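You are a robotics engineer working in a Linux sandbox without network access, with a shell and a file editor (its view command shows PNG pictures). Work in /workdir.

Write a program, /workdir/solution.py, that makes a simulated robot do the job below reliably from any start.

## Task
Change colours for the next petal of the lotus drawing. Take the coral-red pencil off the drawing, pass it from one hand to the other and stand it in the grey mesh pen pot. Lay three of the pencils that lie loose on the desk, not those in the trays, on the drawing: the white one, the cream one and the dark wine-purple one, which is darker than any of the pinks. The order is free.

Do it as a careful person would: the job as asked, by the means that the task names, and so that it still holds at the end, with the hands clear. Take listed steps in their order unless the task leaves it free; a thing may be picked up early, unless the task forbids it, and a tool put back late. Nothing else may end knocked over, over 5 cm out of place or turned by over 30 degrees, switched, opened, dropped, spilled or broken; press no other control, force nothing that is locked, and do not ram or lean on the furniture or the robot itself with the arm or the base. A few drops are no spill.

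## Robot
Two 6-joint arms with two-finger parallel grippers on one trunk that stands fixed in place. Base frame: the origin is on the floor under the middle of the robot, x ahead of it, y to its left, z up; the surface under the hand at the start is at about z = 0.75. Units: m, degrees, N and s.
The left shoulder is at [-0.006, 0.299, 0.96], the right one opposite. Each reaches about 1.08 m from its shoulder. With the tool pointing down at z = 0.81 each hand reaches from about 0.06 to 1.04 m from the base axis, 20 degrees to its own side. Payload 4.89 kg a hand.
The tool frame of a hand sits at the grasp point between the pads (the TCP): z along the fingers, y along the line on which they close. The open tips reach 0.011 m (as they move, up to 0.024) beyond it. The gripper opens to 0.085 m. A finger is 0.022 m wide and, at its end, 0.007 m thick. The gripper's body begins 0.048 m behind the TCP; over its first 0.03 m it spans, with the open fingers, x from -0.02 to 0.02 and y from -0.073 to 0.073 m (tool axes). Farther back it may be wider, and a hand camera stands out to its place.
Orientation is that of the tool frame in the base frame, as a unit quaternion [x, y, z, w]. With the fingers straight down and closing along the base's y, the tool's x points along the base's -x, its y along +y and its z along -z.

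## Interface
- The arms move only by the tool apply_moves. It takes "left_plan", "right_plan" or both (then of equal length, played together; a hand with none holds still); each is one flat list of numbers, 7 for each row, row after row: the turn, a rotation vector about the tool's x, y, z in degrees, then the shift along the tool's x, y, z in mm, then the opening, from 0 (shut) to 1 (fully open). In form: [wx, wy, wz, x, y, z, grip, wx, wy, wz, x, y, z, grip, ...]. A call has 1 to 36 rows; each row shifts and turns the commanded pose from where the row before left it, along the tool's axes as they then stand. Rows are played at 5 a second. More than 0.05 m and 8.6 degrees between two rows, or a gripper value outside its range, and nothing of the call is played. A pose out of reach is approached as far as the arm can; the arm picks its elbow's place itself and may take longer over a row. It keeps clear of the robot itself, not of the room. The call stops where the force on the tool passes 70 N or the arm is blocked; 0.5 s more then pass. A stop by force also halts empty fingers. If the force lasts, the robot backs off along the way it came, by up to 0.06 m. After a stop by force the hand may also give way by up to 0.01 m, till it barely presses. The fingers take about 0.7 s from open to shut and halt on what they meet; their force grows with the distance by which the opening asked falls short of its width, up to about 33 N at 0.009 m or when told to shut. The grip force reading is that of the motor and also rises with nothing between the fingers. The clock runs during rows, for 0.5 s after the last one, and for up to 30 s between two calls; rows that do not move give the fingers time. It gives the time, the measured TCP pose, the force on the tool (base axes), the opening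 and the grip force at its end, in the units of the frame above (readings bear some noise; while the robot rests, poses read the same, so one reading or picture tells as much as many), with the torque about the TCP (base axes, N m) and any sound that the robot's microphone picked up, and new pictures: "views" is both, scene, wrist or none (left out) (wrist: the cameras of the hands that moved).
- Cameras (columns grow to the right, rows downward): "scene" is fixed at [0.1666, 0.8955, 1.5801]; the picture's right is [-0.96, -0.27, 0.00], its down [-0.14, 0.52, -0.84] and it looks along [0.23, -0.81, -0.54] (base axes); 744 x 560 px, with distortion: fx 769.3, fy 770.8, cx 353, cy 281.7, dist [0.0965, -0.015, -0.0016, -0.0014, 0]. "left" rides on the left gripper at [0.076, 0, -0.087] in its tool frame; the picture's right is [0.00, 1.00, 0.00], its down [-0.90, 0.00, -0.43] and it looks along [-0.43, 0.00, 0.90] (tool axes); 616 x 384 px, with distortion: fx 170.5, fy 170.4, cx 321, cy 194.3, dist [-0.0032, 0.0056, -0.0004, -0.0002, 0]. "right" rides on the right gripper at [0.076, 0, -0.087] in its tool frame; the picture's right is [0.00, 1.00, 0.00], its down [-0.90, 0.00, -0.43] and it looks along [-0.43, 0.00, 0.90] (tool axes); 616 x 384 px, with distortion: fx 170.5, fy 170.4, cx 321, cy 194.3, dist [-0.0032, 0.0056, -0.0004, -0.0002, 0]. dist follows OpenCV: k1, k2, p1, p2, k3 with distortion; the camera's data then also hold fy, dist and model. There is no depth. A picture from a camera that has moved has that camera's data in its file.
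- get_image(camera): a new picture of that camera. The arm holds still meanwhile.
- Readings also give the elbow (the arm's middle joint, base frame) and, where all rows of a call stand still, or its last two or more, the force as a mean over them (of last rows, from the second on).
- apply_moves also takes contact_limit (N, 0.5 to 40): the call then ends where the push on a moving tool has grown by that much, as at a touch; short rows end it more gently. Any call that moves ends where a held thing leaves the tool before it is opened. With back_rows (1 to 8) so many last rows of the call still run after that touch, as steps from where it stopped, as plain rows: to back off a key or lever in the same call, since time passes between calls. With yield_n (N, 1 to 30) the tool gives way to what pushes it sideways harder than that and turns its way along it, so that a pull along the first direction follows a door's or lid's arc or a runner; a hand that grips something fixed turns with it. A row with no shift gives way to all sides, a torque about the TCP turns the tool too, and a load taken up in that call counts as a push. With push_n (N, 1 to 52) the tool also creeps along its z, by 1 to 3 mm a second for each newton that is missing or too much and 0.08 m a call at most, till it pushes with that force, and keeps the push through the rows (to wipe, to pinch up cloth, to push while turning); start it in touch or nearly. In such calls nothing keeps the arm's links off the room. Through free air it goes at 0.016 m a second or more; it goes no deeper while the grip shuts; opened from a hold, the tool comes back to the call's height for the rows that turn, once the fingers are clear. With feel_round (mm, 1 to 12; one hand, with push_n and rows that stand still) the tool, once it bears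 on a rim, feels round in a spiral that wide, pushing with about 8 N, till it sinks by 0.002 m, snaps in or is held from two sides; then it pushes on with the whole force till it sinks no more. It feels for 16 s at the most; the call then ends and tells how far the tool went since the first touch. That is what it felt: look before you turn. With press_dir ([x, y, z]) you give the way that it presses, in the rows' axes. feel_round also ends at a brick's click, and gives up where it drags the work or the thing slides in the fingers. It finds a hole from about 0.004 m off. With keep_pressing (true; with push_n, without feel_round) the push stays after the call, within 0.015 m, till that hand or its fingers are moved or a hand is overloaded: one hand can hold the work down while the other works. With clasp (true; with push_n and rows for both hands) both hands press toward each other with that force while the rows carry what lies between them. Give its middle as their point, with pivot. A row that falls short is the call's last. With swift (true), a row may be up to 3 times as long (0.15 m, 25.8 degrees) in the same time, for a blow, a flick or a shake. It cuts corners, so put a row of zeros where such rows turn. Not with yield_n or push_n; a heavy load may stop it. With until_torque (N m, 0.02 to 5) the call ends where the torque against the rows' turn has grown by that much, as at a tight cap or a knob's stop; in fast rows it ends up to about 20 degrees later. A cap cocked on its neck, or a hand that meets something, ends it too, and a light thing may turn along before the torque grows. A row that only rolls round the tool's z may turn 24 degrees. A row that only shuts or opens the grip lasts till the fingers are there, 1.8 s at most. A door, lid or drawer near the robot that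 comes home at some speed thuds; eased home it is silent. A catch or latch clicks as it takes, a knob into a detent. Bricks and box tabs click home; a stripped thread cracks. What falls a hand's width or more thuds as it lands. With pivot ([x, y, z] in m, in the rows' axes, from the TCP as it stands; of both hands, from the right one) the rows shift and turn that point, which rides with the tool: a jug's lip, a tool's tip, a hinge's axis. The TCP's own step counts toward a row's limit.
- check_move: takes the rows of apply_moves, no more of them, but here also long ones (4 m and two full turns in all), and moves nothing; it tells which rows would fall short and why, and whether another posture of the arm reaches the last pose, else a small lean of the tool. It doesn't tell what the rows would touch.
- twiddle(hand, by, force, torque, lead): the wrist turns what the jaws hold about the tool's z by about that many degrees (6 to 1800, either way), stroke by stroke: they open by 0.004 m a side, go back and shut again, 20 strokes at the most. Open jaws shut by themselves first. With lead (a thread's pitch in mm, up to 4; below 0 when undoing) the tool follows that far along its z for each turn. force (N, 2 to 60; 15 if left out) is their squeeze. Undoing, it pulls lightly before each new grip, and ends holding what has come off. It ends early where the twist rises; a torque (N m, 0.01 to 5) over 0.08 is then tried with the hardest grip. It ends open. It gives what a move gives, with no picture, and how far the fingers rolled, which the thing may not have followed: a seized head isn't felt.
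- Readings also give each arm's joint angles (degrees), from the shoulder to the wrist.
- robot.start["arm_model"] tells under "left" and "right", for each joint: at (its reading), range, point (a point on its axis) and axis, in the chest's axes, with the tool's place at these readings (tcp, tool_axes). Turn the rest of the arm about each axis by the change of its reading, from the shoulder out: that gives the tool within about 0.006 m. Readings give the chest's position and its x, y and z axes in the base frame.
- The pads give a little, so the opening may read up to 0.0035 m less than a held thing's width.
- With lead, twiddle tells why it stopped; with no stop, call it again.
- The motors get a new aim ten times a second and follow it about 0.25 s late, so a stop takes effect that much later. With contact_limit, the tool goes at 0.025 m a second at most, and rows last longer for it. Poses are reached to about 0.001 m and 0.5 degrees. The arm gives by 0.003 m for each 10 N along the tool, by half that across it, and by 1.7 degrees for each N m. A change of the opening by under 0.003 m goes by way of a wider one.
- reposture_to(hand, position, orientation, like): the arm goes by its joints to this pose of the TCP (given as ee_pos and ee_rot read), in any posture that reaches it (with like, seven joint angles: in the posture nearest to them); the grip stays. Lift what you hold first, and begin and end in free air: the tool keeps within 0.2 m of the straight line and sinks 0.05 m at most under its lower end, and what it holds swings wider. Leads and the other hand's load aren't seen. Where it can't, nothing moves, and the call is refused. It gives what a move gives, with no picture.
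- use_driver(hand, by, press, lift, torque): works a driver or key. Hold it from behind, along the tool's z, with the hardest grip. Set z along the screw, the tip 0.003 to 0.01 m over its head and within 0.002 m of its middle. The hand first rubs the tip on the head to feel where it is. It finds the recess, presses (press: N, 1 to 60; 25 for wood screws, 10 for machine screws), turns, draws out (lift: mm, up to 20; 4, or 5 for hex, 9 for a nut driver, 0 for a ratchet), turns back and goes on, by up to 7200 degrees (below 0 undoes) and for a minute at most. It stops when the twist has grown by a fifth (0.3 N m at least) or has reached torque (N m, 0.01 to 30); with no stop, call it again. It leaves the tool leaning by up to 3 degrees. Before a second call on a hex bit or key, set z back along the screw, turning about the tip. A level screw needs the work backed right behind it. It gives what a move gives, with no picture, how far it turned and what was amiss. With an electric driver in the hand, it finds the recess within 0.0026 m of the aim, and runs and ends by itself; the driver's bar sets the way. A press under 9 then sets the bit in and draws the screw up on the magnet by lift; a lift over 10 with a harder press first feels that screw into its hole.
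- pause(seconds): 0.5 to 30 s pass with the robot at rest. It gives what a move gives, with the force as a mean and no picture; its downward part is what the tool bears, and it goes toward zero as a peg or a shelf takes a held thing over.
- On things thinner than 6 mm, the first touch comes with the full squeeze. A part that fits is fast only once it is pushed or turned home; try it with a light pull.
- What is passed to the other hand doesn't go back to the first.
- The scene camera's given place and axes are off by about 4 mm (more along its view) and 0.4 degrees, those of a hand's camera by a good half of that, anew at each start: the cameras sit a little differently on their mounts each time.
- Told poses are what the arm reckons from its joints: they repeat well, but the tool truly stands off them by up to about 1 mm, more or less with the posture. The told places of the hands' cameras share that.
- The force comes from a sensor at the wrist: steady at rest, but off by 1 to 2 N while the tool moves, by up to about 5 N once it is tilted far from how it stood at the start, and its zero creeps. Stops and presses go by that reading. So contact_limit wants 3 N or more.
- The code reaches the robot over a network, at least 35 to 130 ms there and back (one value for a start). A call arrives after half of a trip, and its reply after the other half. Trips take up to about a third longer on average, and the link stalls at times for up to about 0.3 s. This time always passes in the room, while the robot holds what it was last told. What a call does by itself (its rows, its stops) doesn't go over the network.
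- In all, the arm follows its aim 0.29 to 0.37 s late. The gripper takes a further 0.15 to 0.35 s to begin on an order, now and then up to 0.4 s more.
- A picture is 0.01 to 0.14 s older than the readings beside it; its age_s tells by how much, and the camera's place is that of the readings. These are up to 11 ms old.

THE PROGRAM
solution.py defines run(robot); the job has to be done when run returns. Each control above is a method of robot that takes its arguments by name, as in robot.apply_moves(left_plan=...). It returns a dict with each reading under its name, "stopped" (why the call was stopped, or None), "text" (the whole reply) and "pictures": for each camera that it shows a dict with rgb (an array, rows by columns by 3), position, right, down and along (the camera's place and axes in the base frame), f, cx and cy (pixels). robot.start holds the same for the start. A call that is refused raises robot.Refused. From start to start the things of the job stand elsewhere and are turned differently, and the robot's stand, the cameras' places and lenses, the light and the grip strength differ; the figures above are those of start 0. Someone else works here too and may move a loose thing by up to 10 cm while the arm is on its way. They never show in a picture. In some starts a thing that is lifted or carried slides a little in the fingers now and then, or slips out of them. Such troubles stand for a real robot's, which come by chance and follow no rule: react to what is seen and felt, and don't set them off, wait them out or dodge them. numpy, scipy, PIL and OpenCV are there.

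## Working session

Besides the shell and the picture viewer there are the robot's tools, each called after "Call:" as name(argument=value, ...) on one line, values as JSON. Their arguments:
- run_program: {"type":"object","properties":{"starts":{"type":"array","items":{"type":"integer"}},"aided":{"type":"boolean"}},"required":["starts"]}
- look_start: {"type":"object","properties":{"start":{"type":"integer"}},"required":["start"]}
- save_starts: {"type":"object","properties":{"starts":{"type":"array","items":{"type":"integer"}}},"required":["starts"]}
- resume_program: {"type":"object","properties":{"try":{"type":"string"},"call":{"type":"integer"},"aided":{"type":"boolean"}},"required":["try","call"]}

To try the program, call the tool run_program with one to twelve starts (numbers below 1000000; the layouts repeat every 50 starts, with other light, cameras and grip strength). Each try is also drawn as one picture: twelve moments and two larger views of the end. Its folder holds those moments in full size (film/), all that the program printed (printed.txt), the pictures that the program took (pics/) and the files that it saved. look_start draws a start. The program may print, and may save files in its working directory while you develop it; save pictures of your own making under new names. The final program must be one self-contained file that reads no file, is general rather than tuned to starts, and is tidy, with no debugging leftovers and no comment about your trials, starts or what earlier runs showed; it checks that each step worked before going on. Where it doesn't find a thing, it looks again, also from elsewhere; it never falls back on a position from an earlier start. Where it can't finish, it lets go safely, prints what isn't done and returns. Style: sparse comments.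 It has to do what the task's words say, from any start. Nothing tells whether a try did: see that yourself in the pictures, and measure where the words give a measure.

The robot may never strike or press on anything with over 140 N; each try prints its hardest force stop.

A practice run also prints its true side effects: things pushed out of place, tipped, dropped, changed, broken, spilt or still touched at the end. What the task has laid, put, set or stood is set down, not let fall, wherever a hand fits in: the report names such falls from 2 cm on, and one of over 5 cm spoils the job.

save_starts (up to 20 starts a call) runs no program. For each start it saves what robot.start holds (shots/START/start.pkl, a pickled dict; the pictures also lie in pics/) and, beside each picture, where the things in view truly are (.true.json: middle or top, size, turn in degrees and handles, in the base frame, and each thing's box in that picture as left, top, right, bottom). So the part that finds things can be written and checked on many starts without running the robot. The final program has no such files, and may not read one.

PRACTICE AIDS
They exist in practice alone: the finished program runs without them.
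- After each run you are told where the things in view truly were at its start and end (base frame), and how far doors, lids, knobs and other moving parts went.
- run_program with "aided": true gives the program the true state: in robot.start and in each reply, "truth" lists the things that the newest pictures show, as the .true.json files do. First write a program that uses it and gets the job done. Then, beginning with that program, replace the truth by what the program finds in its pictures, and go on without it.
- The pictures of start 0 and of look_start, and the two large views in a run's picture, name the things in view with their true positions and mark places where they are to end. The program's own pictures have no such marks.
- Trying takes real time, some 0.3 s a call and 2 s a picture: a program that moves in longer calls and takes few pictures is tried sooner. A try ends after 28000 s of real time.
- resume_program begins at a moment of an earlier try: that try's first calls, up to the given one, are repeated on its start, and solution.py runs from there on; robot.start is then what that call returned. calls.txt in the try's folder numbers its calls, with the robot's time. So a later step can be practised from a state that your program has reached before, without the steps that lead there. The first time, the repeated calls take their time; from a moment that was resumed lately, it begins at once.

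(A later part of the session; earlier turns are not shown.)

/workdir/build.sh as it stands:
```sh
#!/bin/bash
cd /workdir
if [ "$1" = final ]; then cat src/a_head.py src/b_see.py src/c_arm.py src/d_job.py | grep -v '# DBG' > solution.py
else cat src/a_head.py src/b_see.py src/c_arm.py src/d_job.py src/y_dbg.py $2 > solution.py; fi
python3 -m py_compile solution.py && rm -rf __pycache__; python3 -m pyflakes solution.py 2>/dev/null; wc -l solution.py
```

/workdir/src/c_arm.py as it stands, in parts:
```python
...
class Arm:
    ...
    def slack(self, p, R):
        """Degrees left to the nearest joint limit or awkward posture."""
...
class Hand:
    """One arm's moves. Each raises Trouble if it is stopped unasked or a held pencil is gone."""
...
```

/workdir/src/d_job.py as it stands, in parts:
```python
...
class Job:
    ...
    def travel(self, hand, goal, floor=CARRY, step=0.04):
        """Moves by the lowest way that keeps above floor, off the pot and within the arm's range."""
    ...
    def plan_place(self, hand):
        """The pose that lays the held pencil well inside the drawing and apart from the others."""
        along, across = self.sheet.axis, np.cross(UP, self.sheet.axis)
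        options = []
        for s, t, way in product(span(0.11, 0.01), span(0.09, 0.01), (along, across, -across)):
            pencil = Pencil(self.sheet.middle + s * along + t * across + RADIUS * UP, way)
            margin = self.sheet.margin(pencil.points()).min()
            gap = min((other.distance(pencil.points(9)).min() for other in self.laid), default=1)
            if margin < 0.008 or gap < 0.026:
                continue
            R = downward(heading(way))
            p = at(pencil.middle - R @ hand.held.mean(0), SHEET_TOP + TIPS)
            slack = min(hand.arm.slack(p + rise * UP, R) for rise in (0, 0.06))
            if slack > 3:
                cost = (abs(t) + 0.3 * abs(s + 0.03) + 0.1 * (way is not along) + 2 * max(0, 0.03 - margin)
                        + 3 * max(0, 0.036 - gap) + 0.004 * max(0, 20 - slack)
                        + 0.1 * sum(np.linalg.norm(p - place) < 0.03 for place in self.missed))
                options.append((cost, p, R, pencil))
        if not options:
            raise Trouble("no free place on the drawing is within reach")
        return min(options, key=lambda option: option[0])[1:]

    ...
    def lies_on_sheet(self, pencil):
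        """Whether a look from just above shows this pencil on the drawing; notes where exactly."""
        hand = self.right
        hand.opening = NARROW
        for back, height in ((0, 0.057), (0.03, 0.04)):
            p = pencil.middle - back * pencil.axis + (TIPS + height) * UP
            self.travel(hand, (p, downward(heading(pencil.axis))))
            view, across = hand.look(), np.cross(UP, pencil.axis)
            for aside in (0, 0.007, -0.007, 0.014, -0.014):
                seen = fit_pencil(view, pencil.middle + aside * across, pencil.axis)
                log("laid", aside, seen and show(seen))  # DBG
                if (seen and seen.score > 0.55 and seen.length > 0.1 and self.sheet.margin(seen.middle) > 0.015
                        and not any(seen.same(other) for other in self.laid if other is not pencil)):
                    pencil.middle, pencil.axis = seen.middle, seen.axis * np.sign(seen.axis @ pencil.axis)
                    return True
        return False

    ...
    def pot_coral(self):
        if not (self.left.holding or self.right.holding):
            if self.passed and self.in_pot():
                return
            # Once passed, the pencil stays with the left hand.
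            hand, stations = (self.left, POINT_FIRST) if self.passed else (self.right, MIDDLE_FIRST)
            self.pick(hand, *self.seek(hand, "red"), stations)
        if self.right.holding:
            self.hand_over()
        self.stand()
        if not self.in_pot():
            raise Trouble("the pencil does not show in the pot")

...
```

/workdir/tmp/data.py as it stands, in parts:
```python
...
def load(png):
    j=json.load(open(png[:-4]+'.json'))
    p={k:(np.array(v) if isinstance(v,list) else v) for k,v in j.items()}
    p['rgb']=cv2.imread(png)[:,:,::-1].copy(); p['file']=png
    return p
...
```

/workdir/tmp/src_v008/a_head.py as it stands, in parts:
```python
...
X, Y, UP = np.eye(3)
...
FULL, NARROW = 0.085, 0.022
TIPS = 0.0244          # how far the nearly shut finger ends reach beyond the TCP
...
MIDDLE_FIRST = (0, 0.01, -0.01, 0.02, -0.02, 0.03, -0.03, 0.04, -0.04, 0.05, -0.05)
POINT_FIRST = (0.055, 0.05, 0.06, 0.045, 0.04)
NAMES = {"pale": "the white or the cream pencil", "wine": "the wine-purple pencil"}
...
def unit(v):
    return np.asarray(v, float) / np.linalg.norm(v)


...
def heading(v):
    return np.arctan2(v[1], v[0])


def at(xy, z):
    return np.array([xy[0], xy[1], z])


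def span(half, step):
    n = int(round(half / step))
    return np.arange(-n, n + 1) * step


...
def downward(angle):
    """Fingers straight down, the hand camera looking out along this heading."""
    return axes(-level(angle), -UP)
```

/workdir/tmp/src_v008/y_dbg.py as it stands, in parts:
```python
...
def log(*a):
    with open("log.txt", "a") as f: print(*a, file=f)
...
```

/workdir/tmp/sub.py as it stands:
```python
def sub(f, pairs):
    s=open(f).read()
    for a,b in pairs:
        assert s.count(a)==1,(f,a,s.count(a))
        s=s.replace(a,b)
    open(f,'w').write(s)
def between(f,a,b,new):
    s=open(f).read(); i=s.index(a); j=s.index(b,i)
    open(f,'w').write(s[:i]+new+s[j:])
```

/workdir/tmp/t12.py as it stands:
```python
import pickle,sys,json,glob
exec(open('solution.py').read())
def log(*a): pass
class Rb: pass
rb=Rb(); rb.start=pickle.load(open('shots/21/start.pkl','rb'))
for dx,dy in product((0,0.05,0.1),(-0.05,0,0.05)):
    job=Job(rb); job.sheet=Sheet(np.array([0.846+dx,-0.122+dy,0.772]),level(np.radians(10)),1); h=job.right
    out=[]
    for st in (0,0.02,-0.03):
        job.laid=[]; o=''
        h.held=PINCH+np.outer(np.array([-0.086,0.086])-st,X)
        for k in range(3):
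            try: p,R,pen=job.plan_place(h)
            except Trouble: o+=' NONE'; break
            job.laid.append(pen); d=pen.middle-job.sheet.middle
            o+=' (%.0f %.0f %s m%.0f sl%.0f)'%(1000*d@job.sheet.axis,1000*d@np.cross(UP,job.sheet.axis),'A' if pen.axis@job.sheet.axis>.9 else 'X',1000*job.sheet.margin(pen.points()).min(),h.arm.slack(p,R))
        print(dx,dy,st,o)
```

```bash
cd /workdir && PYTHONPATH=tmp python3 - <<'EOF'
from sub import *
f='src/d_job.py'
sub(f,[
("product(span(0.11, 0.01), span(0.09, 0.01), (along, across, -across))","product(span(0.13, 0.01), span(0.09, 0.01), (along, -along, across, -across))"),
('''        hand.opening = NARROW
        for back, height in ((0, 0.057), (0.03, 0.04)):
            p = pencil.middle - back * pencil.axis + (TIPS + height) * UP
            self.travel(hand, (p, downward(heading(pencil.axis))))
''','''        hand.opening = NARROW
        out = unit(at(pencil.middle - hand.arm.base, 0))
        R = downward(heading(pencil.axis * np.sign(pencil.axis @ out)))
        spots = [pencil.middle - back * out + (TIPS + height) * UP
                 for back, height in ((0, 0.057), (0.015, 0.04), (0.03, 0.057), (0.05, 0.04), (0.07, 0.057))]
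        for p in [p for p in spots if hand.arm.slack(p, R) > 3][:2]:
            self.travel(hand, (p, R))
'''),
("pencil.middle, pencil.axis = seen.middle, seen.axis * np.sign(seen.axis @ pencil.axis)",
 "pencil.middle, pencil.axis = seen.middle, seen.axis"),
("hand, stations = (self.left, POINT_FIRST) if self.passed else (self.right, MIDDLE_FIRST)",
 "hand, stations = (self.left, POINT_FIRST) if self.passed else (self.right, POINT_FREE)"),
])
sub('src/a_head.py',[("POINT_FIRST = (","POINT_FREE = (0, -0.01, 0.01, -0.02, 0.02, -0.03, -0.04, -0.05)\nPOINT_FIRST = (")])
EOF
./build.sh dev; sed -i 's/(0,0.02,-0.03)/(0,0.05,-0.03,-0.05)/; s/product((0,0.05,0.1),(-0.05,0,0.05))/[(0.1,0),(0.1,0.05)]/' tmp/t12.py; time python3 tmp/t12.py
```

```text
1094 solution.py
0.1 0 0  (-40 -0 A m27 sl28) (-30 -40 A m37 sl25) (-40 40 A m27 sl24)
0.1 0 0.05  (-30 -0 A m37 sl45) (-30 -40 A m37 sl47) (-30 40 A m37 sl42)
0.1 0 -0.03  (-50 -20 A m16 sl17) (-50 -60 A m16 sl20) (-50 -90 A m17 sl22)
0.1 0 -0.05  (-30 -0 X m29 sl26) (-70 -0 X m30 sl38) (-110 -0 X m29 sl52)
0.1 0.05 0  (-50 0 A m16 sl23) (-40 -40 A m27 sl22) (-40 -80 A m27 sl26)
0.1 0.05 0.05  (-30 0 A m37 sl38) (-30 -40 A m37 sl41) (-30 40 A m37 sl34)
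0.1 0.05 -0.03  (-50 0 X m30 sl27) (-90 -0 X m30 sl39) (-130 -0 X m23 sl53)
0.1 0.05 -0.05  (-50 0 X m30 sl29) (-90 -0 X m30 sl37) (-130 -0 X m23 sl51)
real	0m4.459s
user	0m4.606s
sys	0m0.056s
```

```bash
cd /workdir && ls shots | tr '\n' ' '; cat > tmp/mkfault.py <<'EOF'
import sys,pickle,json
plan=eval(sys.argv[1])
keys={}
for st,f in plan.items():
    s=pickle.load(open(f'shots/{st}/start.pkl','rb'))
    keys[tuple(round(float(v),2) for v in (*s['left_ee_pos'],*s['right_ee_pos']))]=f
assert len(keys)==len(plan)
open('tmp/fault.py','w').write('''

FAULTS=%r
import inspect
_init=Job.__init__
def init(self,robot):
    _init(self,robot)
    k=np.array([*robot.start['left_ee_pos'],*robot.start['right_ee_pos']])
    self.faults=[list(f) for f in FAULTS[min(FAULTS,key=lambda q:np.abs(q-k).sum())]]
    self.count={}
    log("FAULTS",self.faults)
Job.__init__=init
def due(job,name):
    job.count[name]=job.count.get(name,0)+1
    for f in job.faults:
        if f[0]==name and f[1]==job.count[name]:
            log("INJECT",f); return f
_play=Hand.play
def play(self,rows,**o):
    names=[f.function for f in inspect.stack()[1:5]]
    if self.holding and len(rows)>3 and 'travel' in names:
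        f=due(self.job,names[names.index('travel')+1])
        if f:
            k=max(1,int(len(rows)*f[2])); _play(self,rows[:k],**o)
            self.job.robot.apply_moves(**{self.side+"_plan":[0,0,0,0,0,0,0.2]*4})
            return _play(self,[[0]*7]*4)
    return _play(self,rows,**o)
Hand.play=play
_seek=Job.seek
def seek(self,hand,kind):
    f=due(self,'early')
    if f:
        for p in self.loose:
            if p.kind==kind: p.middle=p.middle+[f[2],f[3],0]
    p,n=_seek(self,hand,kind)
    f=due(self,'late')
    if f: p=replace(p,middle=p.middle+[f[2],f[3],0])
    return p,n
Job.seek=seek
_stand=Job.stand
def stand(self):
    f=due(self,'pot')
    if f: self.pot=self.pot+[f[2],f[3],0]
    _stand(self)
Job.stand=stand
_pp=Job.plan_place
def plan_place(self,hand):
    f=due(self,'sheet')
    if f: self.sheet=replace(self.sheet,middle=self.sheet.middle+[f[2],f[3],0])
    return _pp(self,hand)
Job.plan_place=plan_place
'''%keys)
EOF
python3 tmp/mkfault.py "{21:[('stand',1,0.3),('lay',1,0.5)],10:[('stand',1,0.7),('lay',2,0.85)],4:[('hand_over',1,1.0),('pot',1,0.06,-0.07),('lay',3,1.0)],7:[('stand',1,1.0),('early',2,0.07,0.07),('late',3,0.05,-0.05),('sheet',1,-0.05,0.05)]}" && ./build.sh dev tmp/fault.py
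```

```text
0 1 10 11 12 13 14 15 16 17 18 19 2 20 21 22 23 24 25 26 27 28 29 3 30 31 32 33 34 4 5 6 7 8 9 1145 solution.py
```

Call:
run_program(starts=[21,10,4,7])

```text
start 21: the program ran to its end; ended at 400 s after 290 calls; force stops 0; side effects: pencil fuchsia was pushed out of place; pencil carmine was pushed out of place; pencil neon coral went back to the first hand; picture: runs/009_start21/film.png
truly, at the start (base frame, m): neon coral pencil middle [0.929, -0.165, 0.776], turned -104.0 degrees; pen pot middle [0.42, 0.395, 0.799], turned -123.0 degrees; white pencil middle [0.57, -0.381, 0.754], turned -110.0 degrees; lotus drawing middle [0.946, -0.072, 0.772], its own corners [[0.776, 0.016, 0.772], [0.816, -0.212, 0.772], [1.116, -0.16, 0.772], [1.076, 0.068, 0.772]], 100% lying open; cream pencil middle [0.485, 0.079, 0.754], turned -128.0 degrees; mulberry pencil middle [0.629, -0.145, 0.754], turned -87.0 degrees; pumpkin pencil middle [0.767, 0.19, 0.757], turned -104.0 degrees; blush pencil middle [0.775, 0.189, 0.757], turned -104.0 degrees; peach pencil middle [0.783, 0.186, 0.757], turned -104.0 degrees; salmon pencil middle [0.791, 0.184, 0.757], turned -104.0 degrees; amber pencil middle [0.756, 0.09, 0.754], turned -12.0 degrees; burnt umber pencil middle [0.752, 0.074, 0.754], turned -12.0 degrees; sunflower pencil middle [0.763, 0.063, 0.754], turned -11.0 degrees; lemon yellow pencil middle [0.757, 0.055, 0.754], turned -11.0 degrees; yellow ochre pencil middle [0.777, 0.077, 0.754], turned -12.0 degrees; jasmine yellow pencil middle [0.838, 0.172, 0.757], turned -104.0 degrees
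truly, at the end (base frame, m): neon coral pencil middle [0.732, 0.043, 0.76], turned -147.0 degrees; pen pot middle [0.42, 0.395, 0.799], turned -123.0 degrees; white pencil middle [0.903, -0.087, 0.776], turned -171.0 degrees; lotus drawing middle [0.949, -0.073, 0.772], its own corners [[0.779, 0.015, 0.772], [0.818, -0.213, 0.772], [1.119, -0.161, 0.772], [1.079, 0.067, 0.772]], 100% lying open; cream pencil middle [0.91, -0.05, 0.776], turned 10.0 degrees; mulberry pencil middle [0.917, -0.121, 0.776], turned -170.0 degrees
truly, parts that move: sketchbook cover turns from 0 (shut) to 185 (open) degrees: -0 at the start, -0 to -0 on the way, -0 at the end; swatch book cover turns from 0 (shut) to 185 (open) degrees: -0 at the start, -0 to -0 on the way, -0 at the end
Trying again: the pencil slipped out of the left hand.
Trying again: something lies under the fingers.
Trying again: something lies under the fingers.
Trying again: something lies under the fingers.
Trying again: something lies under the fingers.
Trying again: something lies under the fingers.
Trying again: something lies under the fingers.
Trying again: the pencil slipped out of the right hand.
Trying again: the right arm fell short.
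Trying again: the right arm fell short.
Not done: the coral pencil is not standing in the pot.

start 10: the program ran to its end; ended at 441 s after 284 calls; force stops 0; side effects: none; picture: runs/009_start10/film.png
truly, at the start (base frame, m): neon coral pencil middle [0.879, -0.215, 0.776], turned -104.0 degrees; pen pot middle [0.586, 0.271, 0.799], turned -52.0 degrees; white pencil middle [0.519, -0.35, 0.754], turned -117.0 degrees; lotus drawing middle [0.896, -0.122, 0.772], its own corners [[0.726, -0.034, 0.772], [0.766, -0.262, 0.772], [1.066, -0.21, 0.772], [1.026, 0.018, 0.772]], 100% lying open; cream pencil middle [0.402, -0.017, 0.754], turned -76.0 degrees; mulberry pencil middle [0.397, -0.3, 0.754], turned -124.0 degrees; tangerine pencil middle [0.626, -0.446, 0.754], turned -88.0 degrees; pumpkin pencil middle [0.717, 0.14, 0.757], turned -104.0 degrees; amber pencil middle [0.706, 0.04, 0.754], turned -12.0 degrees; magenta pencil middle [0.652, -0.438, 0.754], turned -91.0 degrees; burnt umber pencil middle [0.702, 0.024, 0.754], turned -12.0 degrees; blush pencil middle [0.725, 0.139, 0.757], turned -104.0 degrees; peach pencil middle [0.733, 0.136, 0.757], turned -104.0 degrees; lemon yellow pencil middle [0.707, 0.005, 0.754], turned -11.0 degrees; rose pink pencil middle [0.678, -0.43, 0.754], turned -87.0 degrees; sunflower pencil middle [0.713, 0.013, 0.754], turned -11.0 degrees
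truly, at the end (base frame, m): neon coral pencil middle [0.496, 0.08, 0.754], turned 0.0 degrees; pen pot middle [0.586, 0.271, 0.799], turned -52.0 degrees; white pencil middle [0.864, -0.121, 0.776], turned -164.0 degrees; lotus drawing middle [0.896, -0.122, 0.772], its own corners [[0.726, -0.034, 0.772], [0.766, -0.262, 0.772], [1.066, -0.21, 0.772], [1.027, 0.018, 0.772]], 100% lying open; cream pencil middle [0.879, -0.164, 0.776], turned -170.0 degrees; mulberry pencil middle [0.858, -0.085, 0.776], turned -170.0 degrees; tangerine pencil middle [0.626, -0.446, 0.754], turned -88.0 degrees; magenta pencil middle [0.652, -0.438, 0.754], turned -91.0 degrees; binder clip's jaw middle [0.701, 0.591, 0.766], turned to -0.0 degrees (shut 0.0, open 40.0); eraser middle [0.7, -0.6, 0.756], turned -65.0 degrees; rose pink pencil middle [0.678, -0.43, 0.754], turned -87.0 degrees; binder clip middle [0.697, 0.588, 0.757], turned -60.0 degrees
truly, parts that move: binder clip's jaw turns from 0 (shut) to 40 (open) degrees: -0 at the start, -0 to -0 on the way, -0 at the end; sketchbook cover turns from 0 (shut) to 185 (open) degrees: -0 at the start, -0 to -0 on the way, -0 at the end; swatch book cover turns from 0 (shut) to 185 (open) degrees: -0 at the start, -0 to -0 on the way, -0 at the end; binder clip's jaw turns from 0 (shut) to 40 (open) degrees: -0 at the start, -0 to -0 on the way, -0 at the end; binder clip's jaw turns from 0 (shut) to 40 (open) degrees: -0 at the start, -0 to -0 on the way, -0 at the end
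Trying again: the pencil slipped out of the left hand.
Trying again: the pot does not keep still.
Trying again: the pot does not keep still.
Trying again: the pencil slipped out of the left hand.
Trying again: something lies under the fingers.
Trying again: the pot does not keep still.
Trying again: the pot does not keep still.
Trying again: the pencil slipped out of the right hand.
Not done: the coral pencil is not standing in the pot.

start 4: the program ran to its end; ended at 213 s after 137 calls; force stops 0; side effects: none; picture: runs/009_start4/film.png
truly, at the start (base frame, m): neon coral pencil middle [0.929, -0.215, 0.776], turned -104.0 degrees; pen pot middle [0.471, 0.327, 0.799], turned -107.0 degrees; white pencil middle [0.573, -0.375, 0.754], turned -160.0 degrees; lotus drawing middle [0.946, -0.122, 0.772], its own corners [[0.776, -0.034, 0.772], [0.816, -0.262, 0.772], [1.116, -0.21, 0.772], [1.076, 0.018, 0.772]], 100% lying open; cream pencil middle [0.576, 0.047, 0.754], turned 41.0 degrees; mulberry pencil middle [0.472, -0.177, 0.754], turned 159.0 degrees; tangerine pencil middle [0.676, -0.446, 0.754], turned -88.0 degrees; magenta pencil middle [0.702, -0.438, 0.754], turned -91.0 degrees; rose pink pencil middle [0.728, -0.43, 0.754], turned -87.0 degrees; jet black pencil middle [0.839, -0.416, 0.768], turned 93.0 degrees; peat pencil middle [0.847, -0.415, 0.768], turned 93.0 degrees; iron grey pencil middle [0.855, -0.416, 0.768], turned 93.0 degrees; pumpkin pencil middle [0.767, 0.14, 0.757], turned -104.0 degrees; blush pencil middle [0.775, 0.139, 0.757], turned -104.0 degrees; swatch book cover middle [0.843, -0.444, 0.76], turned to -0.0 degrees (shut 0.0, open 185.0); soot pencil middle [0.863, -0.414, 0.768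], turned 93.0 degrees
truly, at the end (base frame, m): neon coral pencil middle [0.467, 0.341, 0.826], turned -81.0 degrees; pen pot middle [0.471, 0.325, 0.799], turned -107.0 degrees; lotus drawing middle [0.946, -0.122, 0.772], its own corners [[0.776, -0.035, 0.772], [0.817, -0.262, 0.772], [1.117, -0.209, 0.772], [1.076, 0.019, 0.772]], 100% lying open; cream pencil middle [0.902, -0.102, 0.776], turned 10.0 degrees; tangerine pencil middle [0.676, -0.446, 0.754], turned -88.0 degrees
truly, parts that move: swatch book cover turns from 0 (shut) to 185 (open) degrees: -0 at the start, -0 to -0 on the way, -0 at the end; sketchbook cover turns from 0 (shut) to 185 (open) degrees: -0 at the start, -0 to -0 on the way, -0 at the end; binder clip's jaw turns from 0 (shut) to 40 (open) degrees: -0 at the start, -0 to -0 on the way, -0 at the end
Trying again: the pencil slipped out of the right hand.
Trying again: the pencil slipped out of the right hand.

start 7: the program ran to its end; ended at 194 s after 121 calls; force stops 0; side effects: none; picture: runs/009_start7/film.png
truly, at the start (base frame, m): neon coral pencil middle [0.879, -0.265, 0.776], turned -104.0 degrees; pen pot middle [0.386, 0.179, 0.799], turned -109.0 degrees; white pencil middle [0.429, -0.456, 0.754], turned -66.0 degrees; lotus drawing middle [0.896, -0.172, 0.772], its own corners [[0.726, -0.084, 0.772], [0.766, -0.312, 0.772], [1.066, -0.26, 0.772], [1.026, -0.032, 0.772]], 100% lying open; cream pencil middle [0.506, -0.04, 0.754], turned -95.0 degrees; mulberry pencil middle [0.42, -0.009, 0.754], turned 54.0 degrees; pumpkin pencil middle [0.717, 0.09, 0.757], turned -104.0 degrees; blush pencil middle [0.725, 0.089, 0.757], turned -104.0 degrees; amber pencil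 middle [0.706, -0.01, 0.754], turned -12.0 degrees; burnt umber pencil middle [0.702, -0.026, 0.754], turned -12.0 degrees; peach pencil middle [0.733, 0.086, 0.757], turned -104.0 degrees; salmon pencil middle [0.741, 0.084, 0.757], turned -104.0 degrees; lemon yellow pencil middle [0.707, -0.045, 0.754], turned -11.0 degrees; sunflower pencil middle [0.713, -0.037, 0.754], turned -11.0 degrees; yellow ochre pencil middle [0.727, -0.023, 0.754], turned -12.0 degrees; jasmine yellow pencil middle [0.788, 0.072, 0.757], turned -104.0 degrees
truly, at the end (base frame, m): neon coral pencil middle [0.389, 0.191, 0.826], turned -84.0 degrees; pen pot middle [0.386, 0.175, 0.799], turned -109.0 degrees; white pencil middle [0.862, -0.186, 0.776], turned 8.0 degrees; lotus drawing middle [0.896, -0.172, 0.772], its own corners [[0.726, -0.085, 0.772], [0.766, -0.312, 0.772], [1.067, -0.259, 0.772], [1.027, -0.032, 0.772]], 100% lying open; cream pencil middle [0.868, -0.225, 0.776], turned -172.0 degrees; mulberry pencil middle [0.856, -0.147, 0.776], turned 8.0 degrees; tangerine pencil middle [0.626, -0.496, 0.754], turned -88.0 degrees; magenta pencil middle [0.652, -0.488, 0.754], turned -91.0 degrees; rose pink pencil middle [0.678, -0.48, 0.754], turned -87.0 degrees; binder clip's jaw middle [0.701, 0.541, 0.766], turned to -0.0 degrees (shut 0.0, open 40.0); binder clip middle [0.697, 0.538, 0.757], turned -60.0 degrees
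truly, parts that move: binder clip's jaw turns from 0 (shut) to 40 (open) degrees: -0 at the start, -0 to -0 on the way, -0 at the end; sketchbook cover turns from 0 (shut) to 185 (open) degrees: -0 at the start, -0 to -0 on the way, -0 at the end; swatch book cover turns from 0 (shut) to 185 (open) degrees: -0 at the start, -0 to -0 on the way, -0 at the end
Trying again: the pencil has been moved.
```

```bash
cd /workdir && grep -v "^pot\|False$\|^  map" runs/009_start21/log.txt | cut -c1-150 | sed -n '14,140p'
```

```text
aim red [ 0.93  -0.167  0.776] 76° L165 w7.5 c[229  65  77] h0.08 l4.67 a0.26 s0.87 W [ 0.9283 -0.1787  0.7964] 0.022
stop 27.8 stopped in row 11 (right hand): the force on the tool changed by as much as was asked; the commanded pose now lies on the row's li 0.0851 0.
touch [0.0002 0.0006 0.0008]
PIC 9 right 39.0 0.0077 [ 0.5003 -0.1649  0.8748]
PIC 10 left 39.0 0.0451 [ 0.4984 -0.0301  0.9797]
offer [ 0.072 -0.1  ] 0.9789023929172092 0.00013888888888888894 0.3888888888888889
detour left 4 -0.002 [ 0.5016 -0.09    0.9186] [0.422  0.4793 1.0117]
INJECT ['stand', 1, 0.3]
TROUBLE 57.8 the pencil slipped out of the left hand
PIC 11 left 63.6 0.0851 [0.3974 0.3961 1.0079]
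locate [0.422 0.394 0.756] 0.63
PIC 12 left 65.6 0.0851 [0.4024 0.3793 1.0062]
PIC 13 left 67.5 0.0851 [0.3966 0.3971 1.0067]
locate [0.422 0.394 0.756] 0.63
PIC 14 left 69.6 0.0851 [0.4046 0.4122 1.0065]
PIC 15 left 73.8 0.0851 [ 0.5274 -0.083   0.964 ]
  near red [0.484 0.036 0.754] 103° L177 w6.0 c[221  87  96] h0.07 l4.47 a0.95 s0.84 W True
PIC 16 left 76.3 0.0851 [ 0.5246 -0.0032  0.8865]
  near red [0.485 0.034 0.754] 103° L178 w6.5 c[218  75  85] h0.07 l4.47 a0.95 s0.85 W True
PIC 17 left 78.3 0.0221 [0.4724 0.0868 0.8143]
aim red [0.486 0.024 0.754] 103° L176 w8.0 c[209  39  51] h0.07 l4.33 a0.95 s0.86 W [0.4724 0.0875 0.7744] 0.022
stop 81.4 stopped in row 8 (left hand): the force on the tool changed by as much as was asked; the commanded pose now lies on the row's line 0.0218 0.
stop 83.7 stopped in row 5 (left hand): the force on the tool changed by as much as was asked; the commanded pose now lies on the row's line 0.0221 0.
TROUBLE 84.6 something lies under the fingers
PIC 18 left 90.4 0.0848 [0.3961 0.3953 1.0077]
locate [0.422 0.394 0.756] 0.64
PIC 19 left 92.4 0.0848 [0.4023 0.3784 1.007 ]
PIC 20 left 94.2 0.0848 [0.3967 0.3978 1.0068]
locate [0.422 0.394 0.756] 0.63
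PIC 21 left 96.3 0.0848 [0.4044 0.4117 1.0063]
PIC 22 left 100.1 0.0848 [0.5207 0.0023 0.9629]
  near red [0.485 0.033 0.754] 103° L176 w6.0 c[207  78  87] h0.07 l4.26 a0.95 s0.84 W True
PIC 23 left 102.4 0.0848 [ 0.526  -0.005   0.8866]
  near red [0.485 0.034 0.754] 103° L177 w6.5 c[223  77  87] h0.07 l4.47 a0.95 s0.84 W True
PIC 24 left 104.4 0.0221 [0.4742 0.0784 0.8153]
aim red [0.486 0.025 0.754] 103° L177 w8.0 c[199  38  49] h0.07 l4.38 a0.94 s0.86 W [0.4749 0.0778 0.7744] 0.022
stop 107.4 stopped in row 7 (left hand): the force on the tool changed by as much as was asked; the commanded pose now lies on the row's line 0.0221 0
stop 109.8 stopped in row 5 (left hand): the force on the tool changed by as much as was asked; the commanded pose now lies on the row's line 0.0221 0
TROUBLE 110.6 something lies under the fingers
PIC 25 left 116.2 0.0848 [0.397  0.3964 1.0065]
locate [0.422 0.394 0.756] 0.62
PIC 26 left 118.3 0.0848 [0.4027 0.3798 1.0067]
PIC 27 left 120.1 0.0848 [0.3964 0.3968 1.0066]
locate [0.422 0.394 0.756] 0.64
PIC 28 left 122.1 0.0848 [0.404  0.4119 1.0071]
PIC 29 left 125.1 0.0848 [0.5219 0.001  0.9618]
  near red [0.485 0.033 0.754] 103° L176 w6.0 c[219  83  93] h0.07 l4.21 a0.95 s0.84 W True
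PIC 30 left 126.5 0.0848 [ 0.5271 -0.0045  0.8871]
  near red [0.485 0.033 0.754] 103° L177 w6.5 c[220  75  86] h0.07 l4.42 a0.95 s0.85 W True
PIC 31 left 129.1 0.0224 [0.4732 0.087  0.814 ]
aim red [0.486 0.023 0.754] 103° L176 w8.0 c[230  44  56] h0.07 l4.29 a0.95 s0.86 W [0.4727 0.0868 0.7744] 0.022
stop 132.1 stopped in row 7 (left hand): the force on the tool changed by as much as was asked; the commanded pose now lies on the row's line 0.0224 0
stop 134.5 stopped in row 5 (left hand): the force on the tool changed by as much as was asked; the commanded pose now lies on the row's line 0.0224 0
TROUBLE 135.4 something lies under the fingers
PIC 32 left 141.0 0.0851 [0.3962 0.3959 1.0063]
locate [0.422 0.394 0.756] 0.62
PIC 33 left 143.0 0.0851 [0.4025 0.3788 1.0068]
PIC 34 left 144.8 0.0851 [0.397  0.3982 1.0067]
locate [0.422 0.394 0.756] 0.64
PIC 35 left 146.9 0.0851 [0.4038 0.412  1.0066]
PIC 36 left 149.9 0.0851 [ 0.5204 -0.0008  0.9621]
  near red [0.485 0.034 0.754] 103° L174 w6.0 c[222  83  93] h0.07 l4.21 a0.95 s0.83 W True
PIC 37 left 151.3 0.0851 [ 0.5271 -0.0035  0.8866]
  near red [0.485 0.033 0.754] 103° L177 w6.5 c[226  77  88] h0.07 l4.42 a0.95 s0.85 W True
PIC 38 left 153.3 0.0224 [0.4735 0.0762 0.8151]
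aim red [0.486 0.026 0.754] 103° L177 w8.0 c[214  40  52] h0.07 l4.32 a0.95 s0.86 W [0.4746 0.077  0.7744] 0.022
stop 156.3 stopped in row 7 (left hand): the force on the tool changed by as much as was asked; the commanded pose now lies on the row's line 0.0224 0
stop 158.8 stopped in row 5 (left hand): the force on the tool changed by as much as was asked; the commanded pose now lies on the row's line 0.0224 0
TROUBLE 159.6 something lies under the fingers
PIC 39 left 165.3 0.0851 [0.3971 0.3955 1.0067]
locate [0.422 0.394 0.756] 0.63
PIC 40 left 167.3 0.0851 [0.4021 0.379  1.0065]
PIC 41 left 169.3 0.0851 [0.397  0.3984 1.0062]
locate [0.422 0.394 0.756] 0.63
PIC 42 left 171.3 0.0851 [0.4035 0.4107 1.0069]
PIC 43 left 174.5 0.0851 [0.5216 0.0009 0.9623]
  near red [0.485 0.034 0.754] 103° L174 w6.0 c[218  83  92] h0.07 l4.26 a0.95 s0.84 W True
PIC 44 left 175.9 0.0851 [ 0.5267 -0.0038  0.8877]
  near red [0.485 0.034 0.754] 103° L176 w6.5 c[223  77  87] h0.07 l4.44 a0.95 s0.85 W True
PIC 45 left 177.9 0.0224 [0.4723 0.0878 0.8129]
aim red [0.486 0.024 0.754] 103° L176 w8.0 c[207  38  50] h0.07 l4.36 a0.95 s0.86 W [0.4726 0.0875 0.7744] 0.022
stop 181.0 stopped in row 8 (left hand): the force on the tool changed by as much as was asked; the commanded pose now lies on the row's line 0.0224 0
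stop 183.4 stopped in row 5 (left hand): the force on the tool changed by as much as was asked; the commanded pose now lies on the row's line 0.0224 0
TROUBLE 184.3 something lies under the fingers
PIC 46 left 190.1 0.0851 [0.396  0.3962 1.0057]
locate [0.422 0.394 0.756] 0.64
PIC 47 left 192.2 0.0851 [0.4029 0.3795 1.0068]
PIC 48 left 194.0 0.0851 [0.3965 0.3974 1.0064]
locate [0.422 0.394 0.756] 0.62
PIC 49 left 196.1 0.0851 [0.4044 0.4115 1.0068]
PIC 50 left 199.9 0.0851 [0.52   0.0014 0.9621]
  near red [0.485 0.033 0.754] 103° L176 w6.5 c[215  81  90] h0.07 l4.27 a0.95 s0.84 W True
PIC 51 left 202.3 0.0851 [ 0.5271 -0.0046  0.8872]
  near red [0.485 0.034 0.754] 103° L177 w6.5 c[230  79  90] h0.07 l4.36 a0.95 s0.84 W True
PIC 52 left 204.6 0.0221 [0.4751 0.0777 0.8141]
aim red [0.486 0.025 0.754] 104° L177 w7.5 c[196  36  47] h0.07 l4.39 a0.95 s0.86 W [0.4751 0.0778 0.7744] 0.022
stop 207.6 stopped in row 8 (left hand): the force on the tool changed by as much as was asked; the commanded pose now lies on the row's line 0.0221 0
stop 209.9 stopped in row 5 (left hand): the force on the tool changed by as much as was asked; the commanded pose now lies on the row's line 0.0221 0
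TROUBLE 210.8 something lies under the fingers
PIC 53 right 219.7 0.0851 [ 0.6269 -0.3781  0.8864]
  near pale [ 0.571 -0.384  0.754] 71° L170 w6.5 c[240 238 236] h-1.63 l3.66 a1.00 s0.90 W True
PIC 54 right 222.8 0.0224 [ 0.5718 -0.3845  0.8145]
aim pale [ 0.57  -0.383  0.754] 71° L166 w6.5 c[243 239 236] h-0.91 l4.17 a1.00 s0.91 W [ 0.5709 -0.3837  0.7744] 0.022
stop 226.4 stopped in row 11 (right hand): the force on the tool changed by as much as was asked; the commanded pose now lies on the row's li 0.0221 0
touch [ 0.0002 -0.0001 -0.0003]
INJECT ['lay', 1, 0.5]
TROUBLE 236.7 the pencil slipped out of the right hand
PIC 55 right 241.3 0.0851 [ 0.7695 -0.2292  0.9617]
  near pale [ 0.725 -0.244  0.754] 43° L169 w6.0 c[201 198 195] h-0.76 l4.46 a1.00 s0.92 W True
PIC 56 right 243.2 0.0851 [ 0.7785 -0.2291  0.8876]
  near pale [ 0.724 -0.244  0.754] 43° L170 w6.0 c[213 209 207] h-0.67 l4.30 a1.00 s0.92 W True
PIC 57 right 246.0 0.0224 [ 0.7242 -0.2437  0.8146]
aim pale [ 0.723 -0.243  0.754] 43° L168 w7.0 c[215 213 210] h-0.95 l3.62 a1.00 s0.90 W [ 0.7237 -0.2437  0.7744] 0.022
stop 249.9 stopped in row 11 (right hand): the force on the tool changed by as much as was asked; the commanded pose now lies on the row's li 0.0221 0
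touch [ 0.0005 -0.0004 -0.0002]
PIC 58 right 256.4 0.0077 [ 0.896  -0.083   0.8173]
over [ 0.8968 -0.0837  0.7964] Sheet(middle=array([ 0.949, -0.075,  0.772]), axis=array([0.9877, 0.1564, 0.    ]), score=0.6381602908392019)
stop 259.7 stopped in row 13 (right hand): the force on the tool changed by as much as was asked; the commanded pose now lies on the row's li 0.0221 0
down 0.0009000000000000119 0.0077
PIC 59 right 264.4 0.0221 [ 0.8969 -0.0841  0.8569]
laid 0 pale [ 0.896 -0.088  0.776] 11° L165 w6.0 c[166 158 155] h-0.36 l4.07 a0.00 s0.74 W
PIC 60 right 267.8 0.0851 [0.5199 0.1178 0.8857]
  near pale [0.484 0.079 0.754] 52° L165 w5.5 c[212 195 167] h-1.70 l4.00 a0.92 s0.89 W True
PIC 61 right 270.1 0.0218 [0.5025 0.1028 0.8152]
aim pale [0.484 0.08  0.754] 52° L164 w6.0 c[207 187 157] h-1.47 l3.99 a0.92 s0.89 W [0.5024 0.1032 0.7744] 0.022
stop 273.8 stopped in row 11 (right hand): the force on the tool changed by as much as was asked; the commanded pose now lies on the row's li 0.0221 0
touch [-0.0002  0.0002  0.    ]
```

View /workdir/runs/009_start21/film.png

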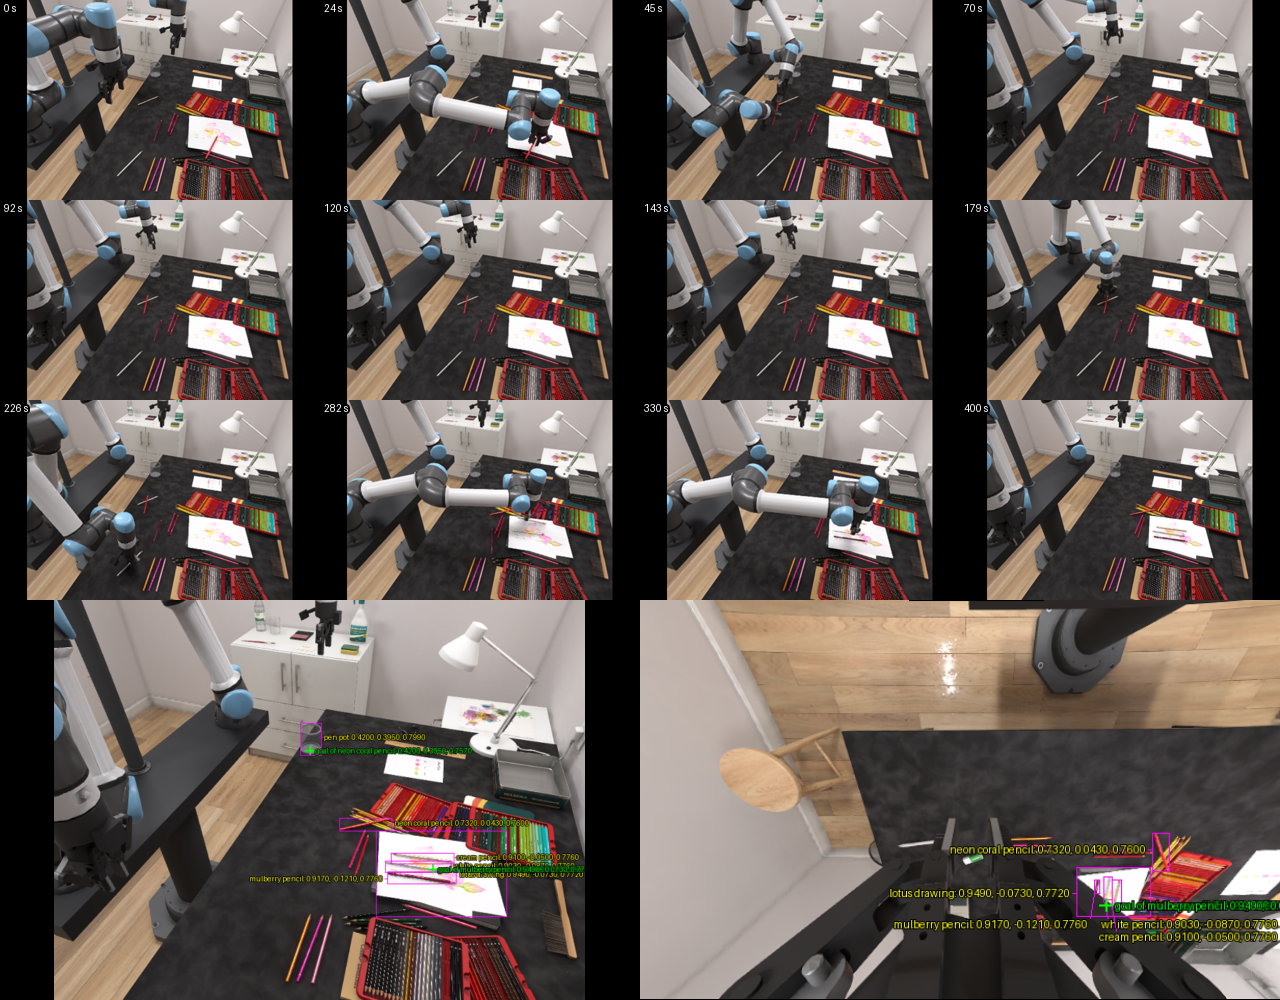

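```bash
cd /workdir && grep -v "^pot\|False$\|^  map" runs/009_start21/log.txt | cut -c1-150 | sed -n '141,190p'; echo; grep -v "False$\|^  map" runs/009_start10/log.txt | cut -c1-140 | sed -n '/INJECT/,$p' | head -100
```

```text
PIC 62 right 282.1 0.008 [ 0.8744 -0.0045  0.8156]
over [ 0.873  -0.0066  0.7964] Sheet(middle=array([ 0.952, -0.072,  0.772]), axis=array([0.9903, 0.1392, 0.    ]), score=0.4631387042551224)
stop 285.3 stopped in row 12 (right hand): the force on the tool changed by as much as was asked; the commanded pose now lies on the row's li 0.0221 0
down 0.0016000000000000458 0.008
PIC 63 right 294.4 0.0218 [ 0.8755 -0.0149  0.8563]
laid 0 pale [ 0.905 -0.003  0.776] -170° L166 w5.5 c[176 159 137] h-1.33 l4.15 a0.05 s0.71 W
detour right 12 0.02 [ 0.8755 -0.0149  0.8563] [ 0.6804 -0.1254  0.8868]
PIC 64 right 297.1 0.0851 [ 0.6799 -0.126   0.887 ]
  near wine [ 0.726 -0.19   0.754] 105° L168 w7.5 c[161  44  88] h0.38 l2.37 a0.97 s0.77 W True
PIC 65 right 299.0 0.0851 [ 0.7801 -0.1712  0.8875]
  near wine [ 0.726 -0.19   0.754] 105° L166 w6.0 c[106  31  59] h0.37 l2.39 a0.98 s0.79 W True
PIC 66 right 302.5 0.0218 [ 0.7261 -0.1893  0.8136]
aim wine [ 0.726 -0.187  0.754] 105° L166 w7.0 c[97 24 50] h0.36 l2.33 a0.98 s0.79 W [ 0.7262 -0.1897  0.7744] 0.022
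stop 306.2 stopped in row 11 (right hand): the force on the tool changed by as much as was asked; the commanded pose now lies on the row's li 0.0221 0
touch [ 0.0006  0.0001 -0.0001]
PIC 67 right 313.6 0.008 [ 0.9131 -0.1209  0.8164]
over [ 0.9136 -0.1213  0.7964] Sheet(middle=array([ 0.952, -0.075,  0.772]), axis=array([0.9877, 0.1564, 0.    ]), score=0.5983505139143563)
stop 316.8 stopped in row 12 (right hand): the force on the tool changed by as much as was asked; the commanded pose now lies on the row's li 0.0221 0
down 0.0010999999999999899 0.0077
PIC 68 right 321.6 0.0221 [ 0.9129 -0.1223  0.8562]
laid 0 wine [ 0.916 -0.123  0.776] 10° L170 w8.0 c[93 24 48] h0.34 l2.55 a0.00 s0.89 W
PIC 69 right 323.7 0.0851 [ 0.8082 -0.1281  1.0829]
sheet Sheet(middle=array([ 0.949, -0.075,  0.772]), axis=array([0.9848, 0.1736, 0.    ]), score=0.8936203750181053)
PIC 70 right 326.4 0.0218 [ 0.8956 -0.0886  0.8567]
laid 0 pale [ 0.901 -0.088  0.776] -170° L162 w4.5 c[167 158 152] h-0.63 l4.11 a0.00 s0.78 W
PIC 71 right 327.9 0.0218 [ 0.878  -0.0157  0.8574]
laid 0 pale [ 0.862 -0.01   0.776] -169° L75 w6.5 c[188 177 148] h-2.42 l4.17 a0.00 s0.83 W
laid 0.007 pale [ 0.862 -0.011  0.776] -169° L75 w6.0 c[185 173 146] h-2.35 l4.09 a0.00 s0.83 W
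laid -0.007 pale [ 0.862 -0.011  0.776] -169° L75 w6.5 c[186 174 146] h-2.35 l4.11 a0.00 s0.83 W
laid 0.014 pale [ 0.876 -0.023  0.776] 7° L98 w12.5 c[243 238 242] h0.95 l5.36 a0.04 s0.31 W
laid -0.014 None
PIC 72 right 328.8 0.0218 [ 0.8603 -0.0251  0.8408]
laid 0 pale [ 0.852 -0.013  0.776] -169° L57 w7.5 c[179 164 136] h-1.90 l3.98 a0.00 s0.82 part
laid 0.007 pale [ 0.851 -0.013  0.776] -169° L56 w7.5 c[179 164 136] h-1.86 l3.99 a0.00 s0.82 W
laid -0.007 pale [ 0.853 -0.013  0.776] -169° L58 w7.0 c[183 167 138] h-1.88 l4.07 a0.01 s0.83 part
laid 0.014 None
laid -0.014 None
PIC 73 right 330.2 0.0218 [ 0.9154 -0.1235  0.857 ]
laid 0 wine [ 0.916 -0.123  0.776] 10° L168 w7.5 c[106  29  54] h0.33 l2.56 a0.00 s0.90 W
PIC 74 right 332.5 0.0851 [ 0.8109 -0.1263  1.0825]
sheet Sheet(middle=array([ 0.949, -0.075,  0.772]), axis=array([0.9848, 0.1736, 0.    ]), score=0.9174286699203751)
PIC 75 right 336.0 0.0851 [ 0.7663 -0.3498  0.994 ]
PIC 76 right 338.6 0.0851 [ 0.6163 -0.3505  0.9928]
PIC 77 right 341.0 0.0851 [ 0.4655 -0.35    0.9939]
PIC 78 left 347.9 0.0848 [0.4664 0.05   0.9934]
PIC 79 left 351.0 0.0848 [0.606  0.0502 0.9931]
PIC 80 right 359.8 0.0851 [ 0.8631 -0.0259  0.9439]
  near pale [ 0.909 -0.002  0.776] 12° L168 w8.5 c[177 160 136] h-1.32 l4.36 a0.00 s0.85 W True
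PIC 81 right 362.7 0.0221 [ 0.8606 -0.0125  0.8371]
aim pale [ 0.908 -0.001  0.776] -168° L164 w8.5 c[199 182 150] h-1.77 l4.22 a0.01 s0.83 W [ 0.8599 -0.0119  0.7964] 0.022

INJECT ['stand', 1, 0.7]
TROUBLE 62.6 the pencil slipped out of the left hand
PIC 11 left 64.4 0.0848 [0.5597 0.2765 1.0069]
pot [0.582 0.27  0.756] 0.7
locate [0.582 0.27  0.756] 0.7
PIC 12 left 66.3 0.0848 [0.559  0.2597 1.0067]
pot [0.584 0.268 0.756] 0.68
PIC 13 left 68.4 0.0848 [0.5598 0.2754 1.0068]
pot [0.584 0.27  0.756] 0.7
locate [0.584 0.27  0.756] 0.7
PIC 14 left 70.5 0.0848 [0.5699 0.2905 1.0069]
pot [0.584 0.272 0.756] 0.71
PIC 15 left 72.4 0.0848 [0.6062 0.1607 0.9618]
pot [0.584 0.27  0.756] 0.71
  near red [0.541 0.067 0.754] -99° L171 w6.0 c[194  56  65] h0.07 l4.05 a1.00 s0.87 W True
PIC 16 left 74.3 0.0848 [0.5864 0.0345 0.8872]
pot [0.578 0.252 0.756] 0.08
  near red [0.542 0.07  0.754] -99° L171 w6.5 c[238  82  94] h0.07 l4.31 a1.00 s0.88 W True
PIC 17 left 77.1 0.0224 [0.5328 0.0157 0.815 ]
aim red [0.543 0.069 0.754] -99° L170 w6.5 c[241  76  88] h0.07 l4.87 a1.00 s0.89 part [0.5332 0.0157 0.7744] 0.022
stop 81.1 stopped in row 12 (left hand): the force on the tool changed by as much as was asked; the commanded pose now lies on the row's lin
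touch [-0.     -0.0002 -0.0003]
detour left 4 -0.002 [0.5347 0.0154 0.8158] [0.6055 0.2107 1.0051]
PIC 18 left 90.2 0.0076 [0.6067 0.211  1.0053]
pot [0.716 0.224 0.756] 0.0
PIC 19 left 93.0 0.0076 [0.5598 0.2769 1.006 ]
pot [0.584 0.27  0.756] 0.59
locate [0.584 0.27  0.756] 0.59
PIC 20 left 95.6 0.0076 [0.643  0.2691 1.0066]
pot [0.696 0.19  0.756] 0.0
PIC 21 left 98.2 0.0076 [0.5597 0.2771 1.0069]
pot [0.584 0.27  0.756] 0.6
locate [0.584 0.27  0.756] 0.6
PIC 22 left 100.8 0.0076 [0.6438 0.2694 1.0051]
pot [0.706 0.208 0.756] 0.0
PIC 23 left 103.4 0.0076 [0.5598 0.2769 1.007 ]
pot [0.582 0.27  0.756] 0.58
locate [0.582 0.27  0.756] 0.58
PIC 24 left 106.0 0.0076 [0.6414 0.2704 1.0064]
pot [0.686 0.19  0.756] 0.0
PIC 25 left 108.6 0.0076 [0.5579 0.2763 1.0069]
pot [0.584 0.27  0.756] 0.58
locate [0.584 0.27  0.756] 0.58
TROUBLE 108.6 the pot does not keep still
PIC 26 left 112.1 0.0076 [0.6435 0.2697 1.0059]
pot [0.69  0.202 0.756] 0.0
PIC 27 left 114.9 0.0076 [0.5596 0.2773 1.0067]
pot [0.582 0.27  0.756] 0.59
locate [0.582 0.27  0.756] 0.59
PIC 28 left 117.5 0.0076 [0.6415 0.2698 1.006 ]
pot [0.71  0.22  0.756] 0.0
PIC 29 left 120.2 0.0076 [0.5583 0.2773 1.0067]
pot [0.584 0.27  0.756] 0.59
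locate [0.584 0.27  0.756] 0.59
PIC 30 left 122.7 0.0076 [0.6431 0.2697 1.0063]
pot [0.676 0.188 0.756] 0.0
PIC 31 left 125.4 0.0076 [0.5597 0.2765 1.007 ]
pot [0.584 0.27  0.756] 0.61
locate [0.584 0.27  0.756] 0.61
PIC 32 left 127.9 0.0076 [0.6433 0.2699 1.0061]
pot [0.668 0.244 0.756] 0.0
PIC 33 left 130.6 0.0076 [0.5601 0.277  1.0064]
pot [0.582 0.27  0.756] 0.61
locate [0.582 0.27  0.756] 0.61
TROUBLE 130.6 the pot does not keep still
PIC 34 left 134.3 0.0076 [0.6413 0.27   1.006 ]
pot [0.702 0.198 0.756] 0.0
PIC 35 left 136.9 0.0076 [0.5582 0.2766 1.0072]
pot [0.584 0.27  0.756] 0.6
locate [0.584 0.27  0.756] 0.6
PIC 36 left 139.5 0.0076 [0.6427 0.2702 1.0059]
pot [0.696 0.206 0.756] 0.0
PIC 37 left 142.2 0.0076 [0.5602 0.2769 1.0069]
pot [0.584 0.27  0.756] 0.61
locate [0.584 0.27  0.756] 0.61
PIC 38 left 144.7 0.0076 [0.6438 0.2695 1.0057]
pot [0.706 0.204 0.756] 0.0
stop 147.3 stopped in row 9 (left hand): the held thing left the tool; the commanded pose is now the measured one 0.0 0.0297
TROUBLE 147.3 the pencil slipped out of the left hand
PIC 39 left 151.6 0.0848 [0.5604 0.277  1.0066]
pot [0.582 0.27  0.756] 0.71
locate [0.582 0.27  0.756] 0.71
PIC 40 left 153.5 0.0848 [0.5588 0.2599 1.0063]
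pot [0.584 0.268 0.756] 0.66
PIC 41 left 155.6 0.0848 [0.5596 0.2753 1.0068]
pot [0.582 0.27  0.756] 0.71
locate [0.582 0.27  0.756] 0.71
PIC 42 left 157.7 0.0848 [0.568  0.2902 1.007 ]
pot [0.584 0.272 0.756] 0.71
PIC 43 left 159.8 0.0848 [0.5728 0.2762 0.9631]
pot [0.584 0.27  0.756] 0.68
PIC 44 right 166.8 0.0851 [ 0.8576 -0.1336  1.0623]
pot [0.716 0.314 0.756] 0.13
sheet Sheet(middle=array([ 0.895, -0.12 ,  0.772]), axis=array([0.9848, 0.1736, 0.    ]), score=0.8979332797114264)
PIC 45 right 170.3 0.0851 [ 0.767  -0.3508  0.9928]
pot [0.384 0.07  0.756] 0.0
PIC 46 right 173.2 0.0851 [ 0.6163 -0.3495  0.993 ]
pot [0.722 0.268 0.756] 0.0
PIC 47 right 175.8 0.0851 [ 0.4666 -0.3498  0.994 ]
pot [0.716 0.272 0.756] 0.01
```

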